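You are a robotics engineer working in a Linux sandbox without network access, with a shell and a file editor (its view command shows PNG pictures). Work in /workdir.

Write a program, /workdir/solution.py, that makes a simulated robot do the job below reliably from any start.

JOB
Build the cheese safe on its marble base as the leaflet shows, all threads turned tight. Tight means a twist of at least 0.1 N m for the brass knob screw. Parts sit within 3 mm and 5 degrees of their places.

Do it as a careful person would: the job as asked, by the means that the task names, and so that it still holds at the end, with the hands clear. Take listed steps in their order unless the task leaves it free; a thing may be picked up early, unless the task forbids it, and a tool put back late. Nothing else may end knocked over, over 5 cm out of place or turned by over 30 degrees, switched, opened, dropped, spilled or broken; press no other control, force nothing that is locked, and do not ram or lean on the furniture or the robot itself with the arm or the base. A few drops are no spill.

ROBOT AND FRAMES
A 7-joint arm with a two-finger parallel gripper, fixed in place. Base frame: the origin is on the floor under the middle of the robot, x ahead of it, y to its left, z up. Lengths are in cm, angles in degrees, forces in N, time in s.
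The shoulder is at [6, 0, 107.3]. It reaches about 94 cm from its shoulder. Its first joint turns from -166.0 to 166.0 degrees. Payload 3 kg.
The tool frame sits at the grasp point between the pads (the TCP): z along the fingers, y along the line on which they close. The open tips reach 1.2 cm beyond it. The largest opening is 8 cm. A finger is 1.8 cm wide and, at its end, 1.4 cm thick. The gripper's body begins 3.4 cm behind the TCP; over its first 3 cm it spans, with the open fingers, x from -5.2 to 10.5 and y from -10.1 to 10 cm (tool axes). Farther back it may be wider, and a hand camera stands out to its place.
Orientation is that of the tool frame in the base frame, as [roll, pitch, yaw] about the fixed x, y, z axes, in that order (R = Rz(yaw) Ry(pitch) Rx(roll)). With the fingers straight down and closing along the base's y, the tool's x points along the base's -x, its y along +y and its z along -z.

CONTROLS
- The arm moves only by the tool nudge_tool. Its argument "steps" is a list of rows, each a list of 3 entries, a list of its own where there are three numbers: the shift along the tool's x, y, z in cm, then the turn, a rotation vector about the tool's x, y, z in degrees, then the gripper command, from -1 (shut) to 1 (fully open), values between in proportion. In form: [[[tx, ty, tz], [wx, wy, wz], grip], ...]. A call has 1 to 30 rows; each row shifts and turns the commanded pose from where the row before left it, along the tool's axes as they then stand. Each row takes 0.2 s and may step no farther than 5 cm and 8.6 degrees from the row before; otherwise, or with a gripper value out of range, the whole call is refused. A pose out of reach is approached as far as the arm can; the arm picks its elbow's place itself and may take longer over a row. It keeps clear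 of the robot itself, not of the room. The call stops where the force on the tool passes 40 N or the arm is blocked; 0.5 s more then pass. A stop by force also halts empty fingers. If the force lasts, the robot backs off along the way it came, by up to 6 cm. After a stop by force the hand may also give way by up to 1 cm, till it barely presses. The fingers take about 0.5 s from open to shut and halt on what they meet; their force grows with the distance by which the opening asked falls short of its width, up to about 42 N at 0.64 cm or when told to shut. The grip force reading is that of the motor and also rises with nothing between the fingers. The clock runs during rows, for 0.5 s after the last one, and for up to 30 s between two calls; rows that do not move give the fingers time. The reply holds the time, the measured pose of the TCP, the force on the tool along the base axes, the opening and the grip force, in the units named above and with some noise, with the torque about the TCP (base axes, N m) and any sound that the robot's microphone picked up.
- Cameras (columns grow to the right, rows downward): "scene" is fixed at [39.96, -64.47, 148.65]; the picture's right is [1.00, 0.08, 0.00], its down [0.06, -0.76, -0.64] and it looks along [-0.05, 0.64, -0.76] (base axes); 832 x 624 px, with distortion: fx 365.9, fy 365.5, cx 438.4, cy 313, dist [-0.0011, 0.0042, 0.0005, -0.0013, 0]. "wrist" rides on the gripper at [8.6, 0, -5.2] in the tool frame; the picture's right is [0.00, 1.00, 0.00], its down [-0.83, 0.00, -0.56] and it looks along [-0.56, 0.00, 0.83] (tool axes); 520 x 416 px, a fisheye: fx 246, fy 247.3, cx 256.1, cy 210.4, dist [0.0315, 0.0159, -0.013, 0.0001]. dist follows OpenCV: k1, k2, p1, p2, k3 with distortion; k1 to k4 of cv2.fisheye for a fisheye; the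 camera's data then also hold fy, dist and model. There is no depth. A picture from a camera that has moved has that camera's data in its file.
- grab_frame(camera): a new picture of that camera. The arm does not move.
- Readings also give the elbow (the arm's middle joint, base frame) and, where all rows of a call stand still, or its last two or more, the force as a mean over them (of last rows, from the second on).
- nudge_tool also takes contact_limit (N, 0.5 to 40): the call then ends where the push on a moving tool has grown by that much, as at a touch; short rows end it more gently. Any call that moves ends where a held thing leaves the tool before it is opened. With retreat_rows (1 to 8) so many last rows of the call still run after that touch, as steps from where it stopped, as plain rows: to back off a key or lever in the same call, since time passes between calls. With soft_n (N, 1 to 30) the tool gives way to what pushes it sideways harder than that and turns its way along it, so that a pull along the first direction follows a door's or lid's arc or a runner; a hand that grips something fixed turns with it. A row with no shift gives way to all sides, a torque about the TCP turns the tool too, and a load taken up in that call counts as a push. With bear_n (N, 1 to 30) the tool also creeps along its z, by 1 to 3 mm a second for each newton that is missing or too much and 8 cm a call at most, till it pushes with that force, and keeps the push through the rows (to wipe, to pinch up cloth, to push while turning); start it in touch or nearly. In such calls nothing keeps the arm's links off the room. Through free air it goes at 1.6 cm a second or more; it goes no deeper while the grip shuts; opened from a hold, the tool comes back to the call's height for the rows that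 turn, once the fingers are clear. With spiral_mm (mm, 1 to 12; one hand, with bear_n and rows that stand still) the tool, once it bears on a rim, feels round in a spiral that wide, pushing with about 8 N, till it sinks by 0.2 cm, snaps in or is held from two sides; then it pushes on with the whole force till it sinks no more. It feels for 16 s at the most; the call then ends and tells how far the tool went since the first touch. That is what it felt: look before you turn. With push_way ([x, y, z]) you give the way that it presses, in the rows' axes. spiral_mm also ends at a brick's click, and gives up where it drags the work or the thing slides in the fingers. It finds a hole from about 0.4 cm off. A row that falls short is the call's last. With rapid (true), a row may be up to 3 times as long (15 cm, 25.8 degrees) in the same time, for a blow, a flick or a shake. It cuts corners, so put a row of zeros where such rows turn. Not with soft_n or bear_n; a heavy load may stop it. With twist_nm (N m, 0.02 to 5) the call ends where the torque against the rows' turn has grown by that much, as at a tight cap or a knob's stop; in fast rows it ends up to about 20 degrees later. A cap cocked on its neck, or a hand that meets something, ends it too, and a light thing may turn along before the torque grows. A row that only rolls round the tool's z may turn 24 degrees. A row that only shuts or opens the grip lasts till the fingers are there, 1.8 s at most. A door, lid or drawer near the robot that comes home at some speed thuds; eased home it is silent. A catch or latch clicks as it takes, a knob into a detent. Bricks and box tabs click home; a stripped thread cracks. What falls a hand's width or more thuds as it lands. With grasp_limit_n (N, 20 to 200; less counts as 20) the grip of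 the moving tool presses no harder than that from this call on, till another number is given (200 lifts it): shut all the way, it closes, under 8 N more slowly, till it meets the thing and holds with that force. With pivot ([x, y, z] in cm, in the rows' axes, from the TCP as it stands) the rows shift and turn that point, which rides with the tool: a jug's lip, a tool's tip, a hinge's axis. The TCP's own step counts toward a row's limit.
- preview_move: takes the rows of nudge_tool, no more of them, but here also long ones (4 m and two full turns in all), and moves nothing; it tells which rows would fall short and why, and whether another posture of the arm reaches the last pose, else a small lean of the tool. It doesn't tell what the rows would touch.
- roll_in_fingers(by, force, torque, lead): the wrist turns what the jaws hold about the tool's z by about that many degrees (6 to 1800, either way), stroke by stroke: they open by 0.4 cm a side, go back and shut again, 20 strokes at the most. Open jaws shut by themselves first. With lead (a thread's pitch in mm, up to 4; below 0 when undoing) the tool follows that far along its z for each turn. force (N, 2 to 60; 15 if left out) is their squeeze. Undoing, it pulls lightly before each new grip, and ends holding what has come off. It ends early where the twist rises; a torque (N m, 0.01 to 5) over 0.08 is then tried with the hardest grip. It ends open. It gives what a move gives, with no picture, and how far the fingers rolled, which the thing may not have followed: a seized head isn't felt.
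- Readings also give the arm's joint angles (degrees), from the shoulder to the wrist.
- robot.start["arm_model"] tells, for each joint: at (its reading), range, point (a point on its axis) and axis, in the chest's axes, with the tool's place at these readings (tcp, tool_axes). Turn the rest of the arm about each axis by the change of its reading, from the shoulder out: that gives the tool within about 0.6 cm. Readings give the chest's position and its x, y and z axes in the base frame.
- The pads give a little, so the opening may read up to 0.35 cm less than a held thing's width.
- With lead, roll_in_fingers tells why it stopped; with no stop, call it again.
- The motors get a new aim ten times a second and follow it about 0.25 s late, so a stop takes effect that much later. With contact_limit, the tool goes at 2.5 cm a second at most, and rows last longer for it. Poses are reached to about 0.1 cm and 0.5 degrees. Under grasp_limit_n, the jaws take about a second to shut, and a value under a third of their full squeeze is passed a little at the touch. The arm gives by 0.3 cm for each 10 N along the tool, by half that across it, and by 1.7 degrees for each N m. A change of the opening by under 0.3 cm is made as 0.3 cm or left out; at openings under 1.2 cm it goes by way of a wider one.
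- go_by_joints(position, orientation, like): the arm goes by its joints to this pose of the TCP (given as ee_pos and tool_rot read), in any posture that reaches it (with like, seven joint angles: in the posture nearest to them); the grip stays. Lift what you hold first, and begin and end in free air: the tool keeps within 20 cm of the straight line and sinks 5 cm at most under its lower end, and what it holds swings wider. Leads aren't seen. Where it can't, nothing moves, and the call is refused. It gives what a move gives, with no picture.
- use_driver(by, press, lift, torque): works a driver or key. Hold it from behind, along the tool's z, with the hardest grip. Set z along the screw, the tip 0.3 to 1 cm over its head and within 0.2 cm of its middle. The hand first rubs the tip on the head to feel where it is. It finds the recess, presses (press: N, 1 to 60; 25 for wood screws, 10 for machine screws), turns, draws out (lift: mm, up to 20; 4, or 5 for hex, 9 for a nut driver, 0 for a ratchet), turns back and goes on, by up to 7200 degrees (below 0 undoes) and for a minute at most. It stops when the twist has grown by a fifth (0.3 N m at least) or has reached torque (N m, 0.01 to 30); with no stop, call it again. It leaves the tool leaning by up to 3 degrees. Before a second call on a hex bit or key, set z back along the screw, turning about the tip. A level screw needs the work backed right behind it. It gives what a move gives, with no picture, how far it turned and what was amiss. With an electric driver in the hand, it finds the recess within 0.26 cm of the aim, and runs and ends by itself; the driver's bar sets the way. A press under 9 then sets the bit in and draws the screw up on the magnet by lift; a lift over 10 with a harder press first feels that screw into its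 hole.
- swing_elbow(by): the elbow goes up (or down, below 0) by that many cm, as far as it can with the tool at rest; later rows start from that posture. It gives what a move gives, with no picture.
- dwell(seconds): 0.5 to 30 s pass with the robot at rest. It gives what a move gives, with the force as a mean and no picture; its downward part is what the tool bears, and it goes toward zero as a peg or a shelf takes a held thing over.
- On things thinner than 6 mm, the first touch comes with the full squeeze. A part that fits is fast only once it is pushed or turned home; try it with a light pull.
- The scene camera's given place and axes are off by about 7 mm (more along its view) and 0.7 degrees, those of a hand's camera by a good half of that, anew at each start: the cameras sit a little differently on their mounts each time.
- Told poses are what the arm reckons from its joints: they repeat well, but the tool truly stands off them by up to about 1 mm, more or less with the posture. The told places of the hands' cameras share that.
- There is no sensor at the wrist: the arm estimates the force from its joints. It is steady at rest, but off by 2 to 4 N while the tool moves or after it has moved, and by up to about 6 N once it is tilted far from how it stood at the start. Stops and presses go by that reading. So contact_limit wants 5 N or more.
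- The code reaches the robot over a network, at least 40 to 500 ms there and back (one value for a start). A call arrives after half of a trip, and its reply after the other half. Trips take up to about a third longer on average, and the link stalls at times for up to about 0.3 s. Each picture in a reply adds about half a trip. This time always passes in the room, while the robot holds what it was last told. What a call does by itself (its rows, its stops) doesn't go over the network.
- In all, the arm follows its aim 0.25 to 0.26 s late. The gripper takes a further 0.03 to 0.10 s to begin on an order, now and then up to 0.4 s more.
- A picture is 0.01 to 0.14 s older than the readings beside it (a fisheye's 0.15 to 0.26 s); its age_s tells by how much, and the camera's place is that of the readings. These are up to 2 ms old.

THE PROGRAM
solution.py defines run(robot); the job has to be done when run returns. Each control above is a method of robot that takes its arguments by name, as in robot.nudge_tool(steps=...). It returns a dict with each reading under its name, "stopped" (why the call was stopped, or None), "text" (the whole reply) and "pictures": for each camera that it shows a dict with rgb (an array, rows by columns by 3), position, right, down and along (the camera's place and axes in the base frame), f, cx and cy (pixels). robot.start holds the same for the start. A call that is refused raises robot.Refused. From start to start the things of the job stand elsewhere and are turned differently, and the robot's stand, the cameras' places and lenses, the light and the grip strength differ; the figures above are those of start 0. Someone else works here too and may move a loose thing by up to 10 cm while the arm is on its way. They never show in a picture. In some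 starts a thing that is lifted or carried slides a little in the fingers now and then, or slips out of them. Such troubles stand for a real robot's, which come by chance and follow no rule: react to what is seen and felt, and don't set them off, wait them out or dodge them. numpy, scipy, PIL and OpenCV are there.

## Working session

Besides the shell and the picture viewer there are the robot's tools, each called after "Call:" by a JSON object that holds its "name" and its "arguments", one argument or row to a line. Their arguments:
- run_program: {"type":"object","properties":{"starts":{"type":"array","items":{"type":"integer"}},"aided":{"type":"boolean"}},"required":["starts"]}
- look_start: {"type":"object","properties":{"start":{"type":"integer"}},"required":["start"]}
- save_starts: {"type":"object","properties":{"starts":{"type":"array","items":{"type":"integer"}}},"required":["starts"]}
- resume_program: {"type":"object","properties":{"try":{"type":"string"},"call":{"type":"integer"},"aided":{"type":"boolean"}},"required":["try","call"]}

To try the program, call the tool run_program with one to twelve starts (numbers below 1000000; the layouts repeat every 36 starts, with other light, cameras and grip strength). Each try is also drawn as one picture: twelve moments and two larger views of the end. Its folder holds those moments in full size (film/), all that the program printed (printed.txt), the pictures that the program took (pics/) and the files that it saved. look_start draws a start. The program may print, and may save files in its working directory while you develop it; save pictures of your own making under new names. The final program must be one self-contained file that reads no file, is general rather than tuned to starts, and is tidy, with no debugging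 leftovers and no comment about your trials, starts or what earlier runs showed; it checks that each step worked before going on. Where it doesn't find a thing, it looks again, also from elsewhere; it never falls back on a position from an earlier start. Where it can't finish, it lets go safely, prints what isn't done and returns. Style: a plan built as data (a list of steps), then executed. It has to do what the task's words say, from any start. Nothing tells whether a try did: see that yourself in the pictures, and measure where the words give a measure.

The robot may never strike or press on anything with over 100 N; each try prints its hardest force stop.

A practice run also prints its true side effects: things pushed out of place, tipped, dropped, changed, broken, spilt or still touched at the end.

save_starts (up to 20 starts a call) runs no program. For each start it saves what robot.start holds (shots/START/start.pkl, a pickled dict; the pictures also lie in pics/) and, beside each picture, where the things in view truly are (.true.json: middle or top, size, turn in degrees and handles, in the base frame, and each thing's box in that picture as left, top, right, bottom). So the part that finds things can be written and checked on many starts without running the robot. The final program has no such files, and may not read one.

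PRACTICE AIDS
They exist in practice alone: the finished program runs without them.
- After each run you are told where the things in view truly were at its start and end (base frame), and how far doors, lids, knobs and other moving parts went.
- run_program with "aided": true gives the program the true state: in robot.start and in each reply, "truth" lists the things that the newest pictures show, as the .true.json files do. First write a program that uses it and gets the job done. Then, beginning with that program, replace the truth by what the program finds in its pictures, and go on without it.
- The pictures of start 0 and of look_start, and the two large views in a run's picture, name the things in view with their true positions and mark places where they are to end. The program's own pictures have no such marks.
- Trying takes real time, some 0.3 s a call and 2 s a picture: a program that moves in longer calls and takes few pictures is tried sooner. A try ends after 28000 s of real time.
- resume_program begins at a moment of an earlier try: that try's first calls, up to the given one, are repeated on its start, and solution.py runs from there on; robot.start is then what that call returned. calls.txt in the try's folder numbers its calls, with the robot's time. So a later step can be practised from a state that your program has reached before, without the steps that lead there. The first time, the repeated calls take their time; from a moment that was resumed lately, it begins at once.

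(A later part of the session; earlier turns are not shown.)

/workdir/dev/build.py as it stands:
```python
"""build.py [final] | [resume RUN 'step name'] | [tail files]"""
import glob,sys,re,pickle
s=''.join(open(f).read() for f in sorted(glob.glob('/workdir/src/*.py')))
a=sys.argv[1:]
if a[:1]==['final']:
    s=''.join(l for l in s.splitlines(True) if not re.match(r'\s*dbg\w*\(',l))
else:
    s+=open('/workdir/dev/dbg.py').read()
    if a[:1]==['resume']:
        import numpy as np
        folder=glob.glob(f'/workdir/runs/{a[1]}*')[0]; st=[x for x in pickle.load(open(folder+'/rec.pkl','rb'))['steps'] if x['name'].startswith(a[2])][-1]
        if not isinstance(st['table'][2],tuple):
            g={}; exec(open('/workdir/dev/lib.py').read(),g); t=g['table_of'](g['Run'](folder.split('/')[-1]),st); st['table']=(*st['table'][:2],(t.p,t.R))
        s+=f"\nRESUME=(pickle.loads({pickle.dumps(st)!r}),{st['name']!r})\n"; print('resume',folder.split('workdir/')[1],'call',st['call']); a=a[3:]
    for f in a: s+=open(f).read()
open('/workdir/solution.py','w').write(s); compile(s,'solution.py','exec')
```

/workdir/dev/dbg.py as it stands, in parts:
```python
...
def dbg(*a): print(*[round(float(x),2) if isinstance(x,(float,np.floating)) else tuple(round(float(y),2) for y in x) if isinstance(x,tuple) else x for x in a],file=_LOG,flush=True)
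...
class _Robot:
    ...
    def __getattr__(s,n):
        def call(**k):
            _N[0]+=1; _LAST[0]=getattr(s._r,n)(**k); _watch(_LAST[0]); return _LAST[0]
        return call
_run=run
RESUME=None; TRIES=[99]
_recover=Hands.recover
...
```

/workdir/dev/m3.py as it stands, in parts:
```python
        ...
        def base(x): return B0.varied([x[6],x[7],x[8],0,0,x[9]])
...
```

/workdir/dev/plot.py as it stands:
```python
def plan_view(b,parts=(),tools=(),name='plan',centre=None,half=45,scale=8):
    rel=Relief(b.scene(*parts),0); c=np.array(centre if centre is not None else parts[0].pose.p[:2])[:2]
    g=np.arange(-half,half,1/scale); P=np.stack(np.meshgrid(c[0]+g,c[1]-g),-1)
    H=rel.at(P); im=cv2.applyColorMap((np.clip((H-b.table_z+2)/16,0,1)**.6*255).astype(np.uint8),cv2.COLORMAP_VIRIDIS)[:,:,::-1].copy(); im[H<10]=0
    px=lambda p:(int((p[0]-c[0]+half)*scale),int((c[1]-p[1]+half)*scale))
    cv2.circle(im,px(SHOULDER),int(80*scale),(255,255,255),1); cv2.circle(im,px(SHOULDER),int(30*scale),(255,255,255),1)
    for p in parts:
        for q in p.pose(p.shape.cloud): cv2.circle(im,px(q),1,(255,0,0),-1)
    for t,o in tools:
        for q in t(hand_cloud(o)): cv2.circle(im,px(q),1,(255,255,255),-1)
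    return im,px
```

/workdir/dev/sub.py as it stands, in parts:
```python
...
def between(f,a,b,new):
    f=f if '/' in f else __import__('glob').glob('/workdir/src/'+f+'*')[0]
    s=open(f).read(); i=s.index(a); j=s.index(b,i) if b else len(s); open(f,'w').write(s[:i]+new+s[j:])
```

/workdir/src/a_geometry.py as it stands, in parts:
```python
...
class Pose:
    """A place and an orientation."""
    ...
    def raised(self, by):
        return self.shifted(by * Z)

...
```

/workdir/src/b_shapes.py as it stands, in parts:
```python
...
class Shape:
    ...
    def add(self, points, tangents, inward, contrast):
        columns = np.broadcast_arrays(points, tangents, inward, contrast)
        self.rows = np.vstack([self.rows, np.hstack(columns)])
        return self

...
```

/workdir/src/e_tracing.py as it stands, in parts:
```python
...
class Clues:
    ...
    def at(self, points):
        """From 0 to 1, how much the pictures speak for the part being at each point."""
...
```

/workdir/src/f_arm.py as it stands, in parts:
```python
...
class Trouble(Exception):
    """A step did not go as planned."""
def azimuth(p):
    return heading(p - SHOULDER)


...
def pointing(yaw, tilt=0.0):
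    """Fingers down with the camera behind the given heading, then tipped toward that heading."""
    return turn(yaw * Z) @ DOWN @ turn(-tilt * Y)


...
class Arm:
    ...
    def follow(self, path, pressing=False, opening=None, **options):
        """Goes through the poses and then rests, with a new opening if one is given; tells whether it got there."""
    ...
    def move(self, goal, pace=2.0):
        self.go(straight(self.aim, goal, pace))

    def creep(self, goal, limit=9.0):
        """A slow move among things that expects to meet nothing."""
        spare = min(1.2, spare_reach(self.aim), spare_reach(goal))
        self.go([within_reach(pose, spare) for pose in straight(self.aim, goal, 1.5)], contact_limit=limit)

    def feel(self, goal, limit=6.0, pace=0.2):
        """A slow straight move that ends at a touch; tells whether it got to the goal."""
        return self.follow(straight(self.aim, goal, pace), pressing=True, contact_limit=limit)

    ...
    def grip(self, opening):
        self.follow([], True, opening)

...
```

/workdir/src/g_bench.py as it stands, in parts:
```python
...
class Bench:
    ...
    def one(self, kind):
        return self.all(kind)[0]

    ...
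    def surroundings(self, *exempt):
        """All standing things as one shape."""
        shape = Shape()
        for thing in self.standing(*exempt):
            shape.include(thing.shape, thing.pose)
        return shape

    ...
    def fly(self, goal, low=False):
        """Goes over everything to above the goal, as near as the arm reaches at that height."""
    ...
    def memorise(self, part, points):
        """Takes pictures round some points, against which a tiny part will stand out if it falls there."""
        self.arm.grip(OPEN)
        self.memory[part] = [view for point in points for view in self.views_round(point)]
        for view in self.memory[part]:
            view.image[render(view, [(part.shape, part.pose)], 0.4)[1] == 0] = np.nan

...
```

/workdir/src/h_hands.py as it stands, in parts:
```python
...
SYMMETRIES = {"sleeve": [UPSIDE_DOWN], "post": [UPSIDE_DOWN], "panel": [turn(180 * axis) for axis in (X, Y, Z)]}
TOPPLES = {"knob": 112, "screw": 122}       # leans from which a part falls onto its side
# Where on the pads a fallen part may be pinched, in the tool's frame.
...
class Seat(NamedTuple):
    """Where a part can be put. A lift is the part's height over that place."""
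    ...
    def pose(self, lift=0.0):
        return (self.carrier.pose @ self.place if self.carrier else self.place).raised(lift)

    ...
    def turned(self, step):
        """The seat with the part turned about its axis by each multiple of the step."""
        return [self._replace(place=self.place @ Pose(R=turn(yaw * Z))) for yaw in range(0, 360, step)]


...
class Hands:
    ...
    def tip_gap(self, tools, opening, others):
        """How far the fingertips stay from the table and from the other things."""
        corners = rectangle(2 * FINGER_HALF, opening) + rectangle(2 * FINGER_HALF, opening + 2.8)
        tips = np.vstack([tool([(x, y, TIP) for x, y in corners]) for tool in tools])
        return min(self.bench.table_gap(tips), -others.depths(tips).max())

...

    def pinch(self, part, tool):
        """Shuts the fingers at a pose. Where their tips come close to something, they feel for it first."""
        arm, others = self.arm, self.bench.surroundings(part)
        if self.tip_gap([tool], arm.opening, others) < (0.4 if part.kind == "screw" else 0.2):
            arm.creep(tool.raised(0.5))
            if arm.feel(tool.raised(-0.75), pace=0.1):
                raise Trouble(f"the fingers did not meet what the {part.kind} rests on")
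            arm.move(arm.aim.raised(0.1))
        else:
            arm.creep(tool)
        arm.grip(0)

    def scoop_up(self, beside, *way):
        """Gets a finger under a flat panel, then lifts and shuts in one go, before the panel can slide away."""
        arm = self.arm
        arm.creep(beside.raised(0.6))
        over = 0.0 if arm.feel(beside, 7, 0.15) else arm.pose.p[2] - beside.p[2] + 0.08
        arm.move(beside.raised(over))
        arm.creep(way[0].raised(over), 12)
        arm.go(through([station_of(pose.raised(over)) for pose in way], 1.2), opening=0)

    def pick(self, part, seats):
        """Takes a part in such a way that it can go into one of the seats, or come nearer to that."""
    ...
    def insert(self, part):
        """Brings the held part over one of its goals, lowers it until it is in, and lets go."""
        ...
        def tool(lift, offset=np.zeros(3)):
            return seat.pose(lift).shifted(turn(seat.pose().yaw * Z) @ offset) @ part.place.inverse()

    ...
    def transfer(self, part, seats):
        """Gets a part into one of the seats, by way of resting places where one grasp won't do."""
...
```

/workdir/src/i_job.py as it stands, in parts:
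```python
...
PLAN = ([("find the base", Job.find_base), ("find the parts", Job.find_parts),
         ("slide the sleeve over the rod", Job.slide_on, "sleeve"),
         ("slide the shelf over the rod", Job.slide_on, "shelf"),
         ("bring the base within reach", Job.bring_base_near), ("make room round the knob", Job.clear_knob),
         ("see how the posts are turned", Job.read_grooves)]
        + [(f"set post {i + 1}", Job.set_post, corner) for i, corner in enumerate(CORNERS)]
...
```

```bash
cd /workdir; cat > /tmp/ed.py <<'EOF'
import sys; sys.path.insert(0,'dev'); from sub import *
sub('h_h','"knob": 112','"knob": 98')
between('h_h','    def pinch(self','    def scoop_up','''    def pinch(self, part, tool):
        """Shuts the fingers at a pose. Where their tips come close over something, they feel for it first."""
        arm, others = self.arm, self.bench.surroundings(part)
        deeper = tool.raised(-0.4 if part.kind == "screw" else -0.2)
        if self.tip_gap([deeper], arm.opening, others) < 0:
            arm.creep(tool.raised(0.5))
            arm.move(tool if arm.feel(tool.raised(-0.75), pace=0.1) else arm.aim.raised(0.1))
        else:
            arm.creep(tool)
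        arm.grip(0)

''')
sub('dev/dbg.py','''            _N[0]+=1; _LAST''','''            if _N[0]>CAP[0]: raise SystemExit('too many calls')
            _N[0]+=1; _LAST''')
sub('dev/dbg.py','RESUME=None;','RESUME=None; CAP=[850];')
EOF
python3 /tmp/ed.py; cat > dev/e10.py <<'EOF'

def _cycle(job,k):
    h,b,arm=job.hands,job.bench,job.arm; screw=b.one('screw'); rng=np.random.default_rng(k+SEED)
    if screw not in b.memory: b.memorise(screw,[0.7*screw.pose.p+0.3*job.base.pose.p,job.base.pose.p])
    seats=Seat(b.one('block'),Pose((0,-3,3.2)),1.3,.5).turned(30)
    if k not in _DONE:
        _DONE.add(k); h.pick(screw,seats); a,z=screw.pose.p,job.base.pose.p; at=a+WHERE[k]*(z-a)+rng.normal(size=3)*2; at[2]=77
        g=Pose(at,pointing(azimuth(at)+rng.uniform(-60,150),rng.uniform(-35,-20)))
        b.fly(g); arm.follow([],False,2.0); arm.follow([],True); dbg('FORCED DROP',screw.pose.p); raise Trouble('forced')
    h.transfer(screw,seats)
_DONE=set(); SEED=0; WHERE=[.5,.8,.3,.6,.9]
PLAN[:]=[(RESUME[1],lambda j:None)]+[(f'cycle {k}',_cycle,k) for k in range(4)]+[('end',lambda j:None)]
EOF
python3 dev/build.py resume 053_start18 'run the screw' dev/e10.py; (timeout 900 python3 dev/t_fuzz.py knob 24 2 -v > /tmp/f2 2>&1; timeout 900 python3 dev/t_fuzz.py sleeve 16 2 -v > /tmp/f3 2>&1) > /dev/null 2>&1 &
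```

```text
resume runs/053_start18 call 360
```

Call:
{"name": "resume_program", "arguments": {
  "try": "runs/053_start18",
  "call": 360,
  "aided": true
}}

```text
start 18: the program crashed; ended at 2404 s after 491 calls; force stops 0; side effects: none; picture: runs/054_start18/film.png
truly, at the start (base frame, cm): marble base middle [51.4, 43.0, 82.1], turned -44.0 degrees; beech spacer sleeve middle [48.5, 20.7, 76.1], turned -142.0 degrees; round cheese shelf middle [30.8, 50.2, 75.1], turned 37.0 degrees; grooved post middle [16.1, 61.6, 80.8], turned -30.0 degrees; grooved post middle [21.3, 58.6, 80.8], turned -30.0 degrees; grooved post middle [24.3, 63.8, 80.8], turned -30.0 degrees; grooved post middle [19.1, 66.8, 80.8], turned -30.0 degrees; gauze panel middle [64.8, 27.5, 79.7], turned -36.0 degrees; gauze panel middle [67.1, 30.7, 79.7], turned -36.0 degrees; gauze panel middle [69.5, 33.9, 79.7], turned -36.0 degrees; gauze panel middle [71.9, 37.2, 79.7], turned -36.0 degrees; green safe roof middle [40.7, 71.4, 75.4], turned -52.0 degrees; white china knob middle [81.7, 21.5, 75.0], turned -25.0 degrees; cross screwdriver middle [69.5, 12.8, 84.8], turned -136.0 degrees; screwdriver holder middle [67.7, 10.7, 76.2], turned -41.0 degrees
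truly, at the end (base frame, cm): marble base middle [51.4, 43.0, 82.1], turned -44.0 degrees; grooved post middle [41.6, 42.8, 80.8], turned -44.0 degrees; grooved post middle [51.3, 52.9, 80.8], turned -134.0 degrees; gauze panel middle [46.5, 47.9, 81.1], turned 46.0 degrees; green safe roof middle [51.4, 43.0, 87.6], turned -44.0 degrees; white china knob middle [51.4, 43.0, 90.0], turned -99.0 degrees; brass knob screw middle [68.1, 25.0, 76.1], turned -34.0 degrees; panel holder middle [68.3, 32.3, 75.3], turned -36.0 degrees; cross screwdriver middle [69.5, 12.8, 84.8], turned -136.0 degrees; screwdriver holder middle [67.7, 10.7, 76.2], turned -41.0 degrees; leaflet middle [76.8, 59.2, 87.3], turned -41.0 degrees
cycle 0: forced
cycle 0: the fingers missed the screw
cycle 0: the fingers missed the screw
cycle 1: forced
cycle 1: the fingers missed the screw
too many calls
```

```bash
cd /workdir; grep -v "view\|fallen screw" runs/054_start18/trace.txt | grep -v "^  \. " | cut -c1-150 | grep -v "^guess screw (0.[0-3]" | head -120; tail -1 /tmp/f2 /tmp/f3 2>/dev/null; grep FAIL /tmp/f2 /tmp/f3; tail -qn1 /tmp/f2 /tmp/f3
```

```text
STEP run the screw into the knob call 362 cpu 1
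STEP cycle 0 call 362 cpu 1
grasp screw yaw -50.0 tilt 10.0 (0.38, 10.0, 0.0) [0.   0.   2.76] to block 0.0
   fit 0  block [11] q0.84 n120 [-0.07 -0.02 -0.    0.    0.    0.01] | [67.67 10.66 74.02] -41.5 T [-0.03 -0.04  0.07] -1 tilt 0
   fit 1  block [12] q0.88 n98 [ 0.05 -0.02 -0.05  0.    0.    0.01] | [67.72 10.64 73.96] -41.49 T [ 0.02 -0.06  0.01] -0 tilt 0
width screw 0.9
FORCED DROP [57.33 24.6  79.78]
TROUBLE cycle 0 forced
TRACE screw [57.33 24.6  74.32]
TRUTH screw []
guess screw (0.73, 0.72) 261 [58.81 23.54 74.37] 90.15 (0.53, 0.65, 0.54, 0.7, 0.72)
guess screw (0.56, 0.75) 334 [58.79 23.53 74.46] 78.14 (0.46, 0.74, 0.48, 0.65, 0.67, 0.75)
TRUTH screw [([58.8, 23.6, 74.4], 52.0, 77)]
   fit 80  rack [26] q1.00 n156 [-0.04 -0.04 -0.03  0.    0.   -0.01] | [68.32 32.26 73.99] 144.04 T [ 0.02 -0.04 -0.01] -180 tilt 0
grasp screw yaw -0.0 tilt 80.0 (0.82, 1.86, 78.14) [0.91 0.   1.61] to None 0.0
width screw 0.97
   fit 83 held screw [29] q0.76 n34 [ 0.01 -0.   -0.01 -0.55 -0.77 -0.  ] | [68.81 24.5  81.32] -35.7 T [ 0.08 -0.05 -0.08] 96 tilt 73
   fit 84 held screw [30] q0.89 n36 [ 0.01 -0.01  0.   -0.53 -0.73 -0.  ] | [68.82 24.5  78.53] -35.29 T [ 0.09 -0.04 -0.07] 97 tilt 72
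down screw [0. 0. 0.] 0.2 -0.02
guess screw (0.42, 0.6) 162 [68.31 24.98 77.29] 179.54 (0.6, 0.51, 0.73, 0.63, 0.05, 0.19)
TRUTH screw [([68.3, 25.1, 76.1], 178.0, 0)]
grasp screw yaw -0.0 tilt 150.0 (0.42, 30.4, 179.54) [-0.46  0.   -0.2 ] to None 90.0
width screw 0.0
TROUBLE cycle 0 the fingers missed the screw
elbow 4.79
TRACE screw [68.31 24.99 74.32]
TRUTH screw []
guess screw (0.75, 0.51) 222 [69.3  24.05 76.93] 76.64 (0.51, 0.51, -0.6, 0.42, 0.5)
guess screw (0.57, 0.72) 178 [67.96 24.8  76.48] 19.01 (0.43, 0.58, -0.06, 0.43, 0.72, 0.36)
guess screw (0.44, 0.49) 274 [70.39 23.13 77.3 ] 179.14 (0.49, 0.44, 0.65, 0.35, 0.44)
TRUTH screw [([68.2, 24.8, 76.1], -174.0, 0)]
   fit 198  rack [49] q0.99 n156 [-0.02  0.02 -0.02  0.    0.   -0.05] | [68.3  32.27 73.99] 143.99 T [ 0.   -0.03 -0.01] 180 tilt 0
grasp screw yaw -0.0 tilt 15.0 (0.38, 4.01, 19.01) [0.58 0.   2.25] to None 0.0
width screw 0.9
   fit 201 held screw [52] q0.63 n30 [ 0.04  0.03  0.    0.    0.   -0.  ] | [72.28 31.92 79.5 ] 53.97 T [0.18 0.32 0.1 ] -29 tilt 19
   fit 202 held screw [53] q0.55 n29 [ 0.03 -0.01  0.    0.    0.    0.  ] | [72.3  31.83 77.43] 53.99 T [0.2  0.24 0.13] -29 tilt 19
   fit 203 held screw [54] q0.63 n30 [-0.01  0.05  0.    0.   -0.   -0.  ] | [72.27 31.94 77.06] 53.99 T [0.28 0.34 0.16] -28 tilt 26
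stuck screw [0. 0. 0.] [ 0.11  0.08 -0.25]
guess screw (0.4, 0.6) 176 [72.16 31.97 77.04] 76.13 (0.37, 0.6, -0.02, 0.4, 0.58, 0.6)
TRUTH screw [([72.2, 32.0, 77.0], 108.0, 77)]
grasp screw yaw 180.0 tilt 70.0 (0.78, 6.13, 76.13) [ 0.98 -0.    1.44] to None 0.0
width screw 0.97
   fit 224 held screw [60] q0.69 n48 [0.   0.01 0.04 0.14 0.18 0.  ] | [66.63 26.08 84.51] 143.98 T [-0.03 -0.01 -0.04] 151 tilt 58
   fit 225 held screw [61] q0.70 n47 [-0.01  0.02  0.01  0.04  0.01 -0.  ] | [66.61 26.07 78.07] 144.42 T [-0.06 -0.02  0.03] 151 tilt 58
down screw [0. 0. 0.] 0.4 0.03
TRUTH screw [([67.1, 25.6, 76.1], 9.0, 0)]
grasp screw yaw 45.0 tilt 10.0 (0.34, 9.75, 0.25) [0.   0.   2.76] to block 0.0
find again screw
TRACE screw [67.18 25.46 74.32]
TRUTH screw []
guess screw (0.74, 0.55) 220 [67.92 24.96 77.32] 179.06 (0.55, 0.55, -0.02, 0.48, 0.44)
guess screw (0.68, 0.57) 216 [69.13 24.05 76.92] 76.32 (0.54, 0.57, -0.02, 0.4, 0.47)
guess screw (0.62, 0.56) 225 [71.59 27.17 77.01] 76.91 (0.43, 0.56, 0.02, 0.31, 0.37)
guess screw (0.62, 0.61) 237 [69.52 28.62 76.99] 77.03 (0.42, 0.61, -0.19, 0.55, 0.45)
guess screw (0.55, 0.55) 295 [67.33 25.37 77.  ] 76.95 (0.43, 0.55, 0.5, 0.39, 0.44, -0.01)
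TRUTH screw [([67.1, 25.6, 76.1], 9.0, 0)]
grasp screw yaw 180.0 tilt 65.0 (0.71, 11.95, 76.95) [ 1.1  -0.    1.28] to None 0.0
width screw 0.0
TROUBLE cycle 0 the fingers missed the screw
elbow 5.33
TRACE screw [66.73 25.94 74.32]
TRUTH screw []
guess screw (0.74, 0.51) 220 [67.65 25.16 77.34] 179.16 (0.51, 0.49, 0.05, 0.41, 0.28)
guess screw (0.65, 0.5) 220 [67.62 25.17 77.35] 179.34 (0.5, 0.48, -0.6, 0.23, 0.47)
guess screw (0.6, 0.58) 216 [71.67 27.19 76.96] 77.35 (0.51, 0.58, 0.08, 0.36, 0.45)
guess screw (0.56, 0.61) 234 [68.71 29.23 77.01] 76.98 (0.45, 0.61, 0.53, 0.42, 0.56)
guess screw (0.55, 0.7) 159 [66.73 25.96 76.39] 21.54 (0.44, 0.49, -0.07, 0.71, 0.7, 0.01)
TRUTH screw [([66.9, 25.9, 76.1], 3.0, 0)]
   fit 404  rack [95] q1.00 n156 [-0.03 -0.04 -0.02  0.    0.   -0.24] | [68.28 32.24 74.  ] 143.75 T [-0.02 -0.06 -0.  ] 180 tilt 0
grasp screw yaw 180.0 tilt 20.0 (0.09, 1.54, 21.54) [ 0.64 -0.    2.19] to None 0.0
width screw 0.94
   fit 407 held screw [98] q0.66 n44 [-0.02  0.03 -0.03  0.34 -0.18 -0.  ] | [74.66 35.   79.56] -126.51 T [-0.14 -0.2   0.06] 125 tilt 21
   fit 408 held screw [99] q0.55 n44 [ 0.    0.   -0.    0.21 -0.16  0.  ] | [74.62 34.96 77.44] -126.21 T [-0.18 -0.14  0.04] 125 tilt 21
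stuck screw [0. 0. 0.] [ 0.09  0.05 -0.31]
guess screw (0.44, 0.72) 156 [74.97 35.3  77.42] 0.9 (0.72, 0.38, 0.05, 0.61, 0.61, 0.53)
TRUTH screw [([75.0, 35.4, 77.4], 107.0, 0)]
grasp screw yaw -140.0 tilt 10.0 (0.36, 9.57, 0.9) [0.   0.   2.36] to block 0.0
width screw 0.97
   fit 429  block [105] q0.72 n89 [-0.05  0.06 -0.    0.    0.    0.1 ] | [67.67 10.7  74.01] -41.4 T [-0.03  0.    0.06] 1 tilt 0
   fit 430 held screw [105] q0.94 n32 [ 0.02 -0.01  0.   -0.    0.   -0.  ] | [65.72  8.38 96.75] 48.76 T [ 0.02 -0.02 -0.15] -11 tilt 1
   fit 431 held screw [106] q0.72 n32 [-0.01  0.01 -0.    0.   -0.    0.  ] | [65.62  8.44 78.95] 48.8 T [ 0.02 -0.06 -0.15] -11 tilt 1
   fit 432  block [106] q0.68 n77 [-0.01 -0.07 -0.02  0.    0.    0.12] | [67.65 10.64 73.99] -41.28 T [-0.05 -0.06  0.04] 1 tilt 0
down screw [0. 0. 0.] 0.5 -0.01
STEP cycle 1 call 719 cpu 257
grasp screw yaw -140.0 tilt 10.0 (0.38, 10.0, 0.0) [0.   0.   2.76] to block 0.0
   fit 433  block [107] q0.74 n120 [ 0.02  0.03 -0.    0.    0.   -0.09] | [67.67 10.67 74.01] -41.37 T [-0.03 -0.03  0.06] 1 tilt 0
   fit 434  block [108] q0.84 n98 [ 0.04 -0.05 -0.07  0.    0.   -0.03] | [67.71 10.61 73.95] -41.4 T [ 0.01 -0.09  0.  ] 1 tilt 0
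width screw 0.9
FORCED DROP [55.51 37.21 90.87]
TROUBLE cycle 1 forced
TRACE screw [55.51 37.21 74.32]
TRUTH screw [([54.5, 37.4, 87.8], -63.0, 77)]
guess screw (0.76, 0.69) 235 [54.5  37.43 87.82] 75.59 (0.49, 0.69, 0.59, 0.68, 0.65)
guess screw (0.64, -0.6) 0 [69.67 23.67 75.96] 179.84 (0.4, 0.36, -0.6, 0.37, 0.31)
guess screw (0.62, 0.59) 238 [71.38 27.32 77.02] 77.24 (0.51, 0.59, 0.55, 0.43, 0.27)
guess screw (0.56, 0.55) 239 [67.46 30.22 77.04] 103.1 (0.43, 0.55, 0.5, 0.53, 0.41)
guess screw (0.65, 0.65) 293 [54.51 37.43 87.83] 74.6 (0.43, 0.6, 0.54, 0.65, 0.63, 0.61)
TRUTH screw [([54.5, 37.4, 87.8], -63.0, 77)]
   fit 513  rack [122] q0.99 n156 [-0.01 -0.01 -0.02  0.    0.   -0.06] | [68.26 32.23 74.  ] 143.68 T [-0.04 -0.07 -0.  ] 180 tilt 0
grasp screw yaw -0.0 tilt 75.0 (0.78, 0.4, 74.6) [0.89 0.   1.69] to None 0.0
width screw 0.97
   fit 516 held screw [125] q0.52 n25 [ 0.   -0.01  0.03 -0.39 -0.52 -0.  ] | [68.57 24.46 79.86] -37.3 T [ 0.05 -0.08 -0.04] 55 tilt 77
   fit 517 held screw [126] q0.62 n26 [ 0.01  0.    0.01 -0.09 -0.15  0.  ] | [68.63 24.46 78.54] -36.99 T [ 0.01 -0.09  0.05] 53 tilt 76
down screw [0. 0. 0.] 0.2 -0.04
TRUTH screw [([68.1, 25.0, 76.1], -34.0, 0)]
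grasp screw yaw -0.0 tilt 105.0 (0.64, 1.96, 103.04) [0.89 0.   0.36] to None 0.0
find again screw
elbow 6.72
TRACE screw [68.72 23.84 74.32]
TRUTH screw []
guess screw (0.75, 0.55) 206 [69.17 24.05 76.89] 77.03 (0.49, 0.55, 0.54, 0.36, 0.32)
guess screw (0.6, 0.51) 232 [71.73 27.09 76.99] 77.04 (0.51, 0.51, -0.6, 0.25, 0.08)
guess screw (0.58, 0.57) 258 [68.31 29.59 77.03] 77.02 (0.46, 0.57, 0.49, 0.54, 0.59)
guess screw (0.58, 0.55) 192 [73.81 30.43 76.99] 77.41 (0.46, 0.55, 0.05, 0.45, 0.53)
guess screw (0.57, 0.52) 269 [69.12 24.13 76.92] 76.56 (0.43, 0.52, 0.53, 0.28, 0.4, 0.32)
TRUTH screw [([68.1, 25.0, 76.1], -34.0, 0)]
grasp screw yaw 180.0 tilt 80.0 (0.44, 3.44, 76.56) [ 0.91 -0.    1.61] to None 0.0
width screw 0.0
TROUBLE cycle 1 the fingers missed the screw
END cpu 338
/tmp/f2:FAIL 0 025_start2 put on the knob [62.2 43.5 78.3] lean 90 r 71 ['TROUBLE'] 40s
/tmp/f2:FAIL 1 025_start4 put on the knob [76.5 30.1 75. ] lean 180 r 77 ['TROUBLE'] 14s
/tmp/f2:FAIL 2 025_start0 put on the knob [ 74.3 -15.9  75.6] lean 90 r 70 ['TROUBLE'] 3s
/tmp/f2:FAIL 3 025_start4 put on the knob [52.1 38.1 75. ] lean 0 r 60 ['TROUBLE'] 4s
knob ok 20 of 24 pushes [24]
sleeve ok 16 of 16 pushes [15  1]
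```

```bash
cd /workdir; ls; wc -l src/*.py dev/*.py
```

```text
dev
pics
runs
shots
solution.py
src
src_v1
start0
view
   105 src/a_geometry.py
   149 src/b_shapes.py
   144 src/c_parts.py
   233 src/d_vision.py
   186 src/e_search.py
   191 src/e_tracing.py
   259 src/f_arm.py
   436 src/g_bench.py
   699 src/h_hands.py
   273 src/i_job.py
    16 dev/build.py
     1 dev/cal.py
    82 dev/dbg.py
    22 dev/drops.py
    20 dev/drops2.py
    25 dev/e1.py
    12 dev/e10.py
    29 dev/e2.py
    26 dev/e3.py
    10 dev/e4.py
    24 dev/e5.py
     5 dev/e5lib.py
    21 dev/e6.py
    12 dev/e7.py
    22 dev/e8.py
    16 dev/e9.py
    18 dev/force.py
    31 dev/geo.py
    24 dev/layouts.py
    95 dev/lib.py
    35 dev/m1.py
    10 dev/m2.py
    51 dev/m3.py
     7 dev/m4.py
    30 dev/m5.py
    10 dev/mont.py
    11 dev/plot.py
     2 dev/shots.py
     6 dev/sub.py
    26 dev/sum.py
    11 dev/sv.py
    21 dev/t_chart.py
    13 dev/t_find.py
    17 dev/t_find29.py
    47 dev/t_fuzz.py
    28 dev/t_groove.py
    12 dev/t_guess.py
    27 dev/t_joint.py
    18 dev/t_knob.py
    38 dev/t_plan.py
    12 dev/t_rack.py
    15 dev/t_rack2.py
    26 dev/t_search.py
    23 dev/t_skew.py
    35 dev/t_skew2.py
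    18 dev/t_smoke.py
    18 dev/t_smoke2.py
    14 dev/t_table.py
    11 dev/tile.py
    11 dev/tr.py
     7 dev/truth.py
    58 dev/x1.py
    22 dev/x10.py
     9 dev/x11.py
    19 dev/x2.py
    42 dev/x3.py
    43 dev/x4.py
    39 dev/x5.py
    35 dev/x6.py
    20 dev/x7.py
    22 dev/x8.py
    12 dev/x9.py
    38 dev/xlib.py
  4155 total
```

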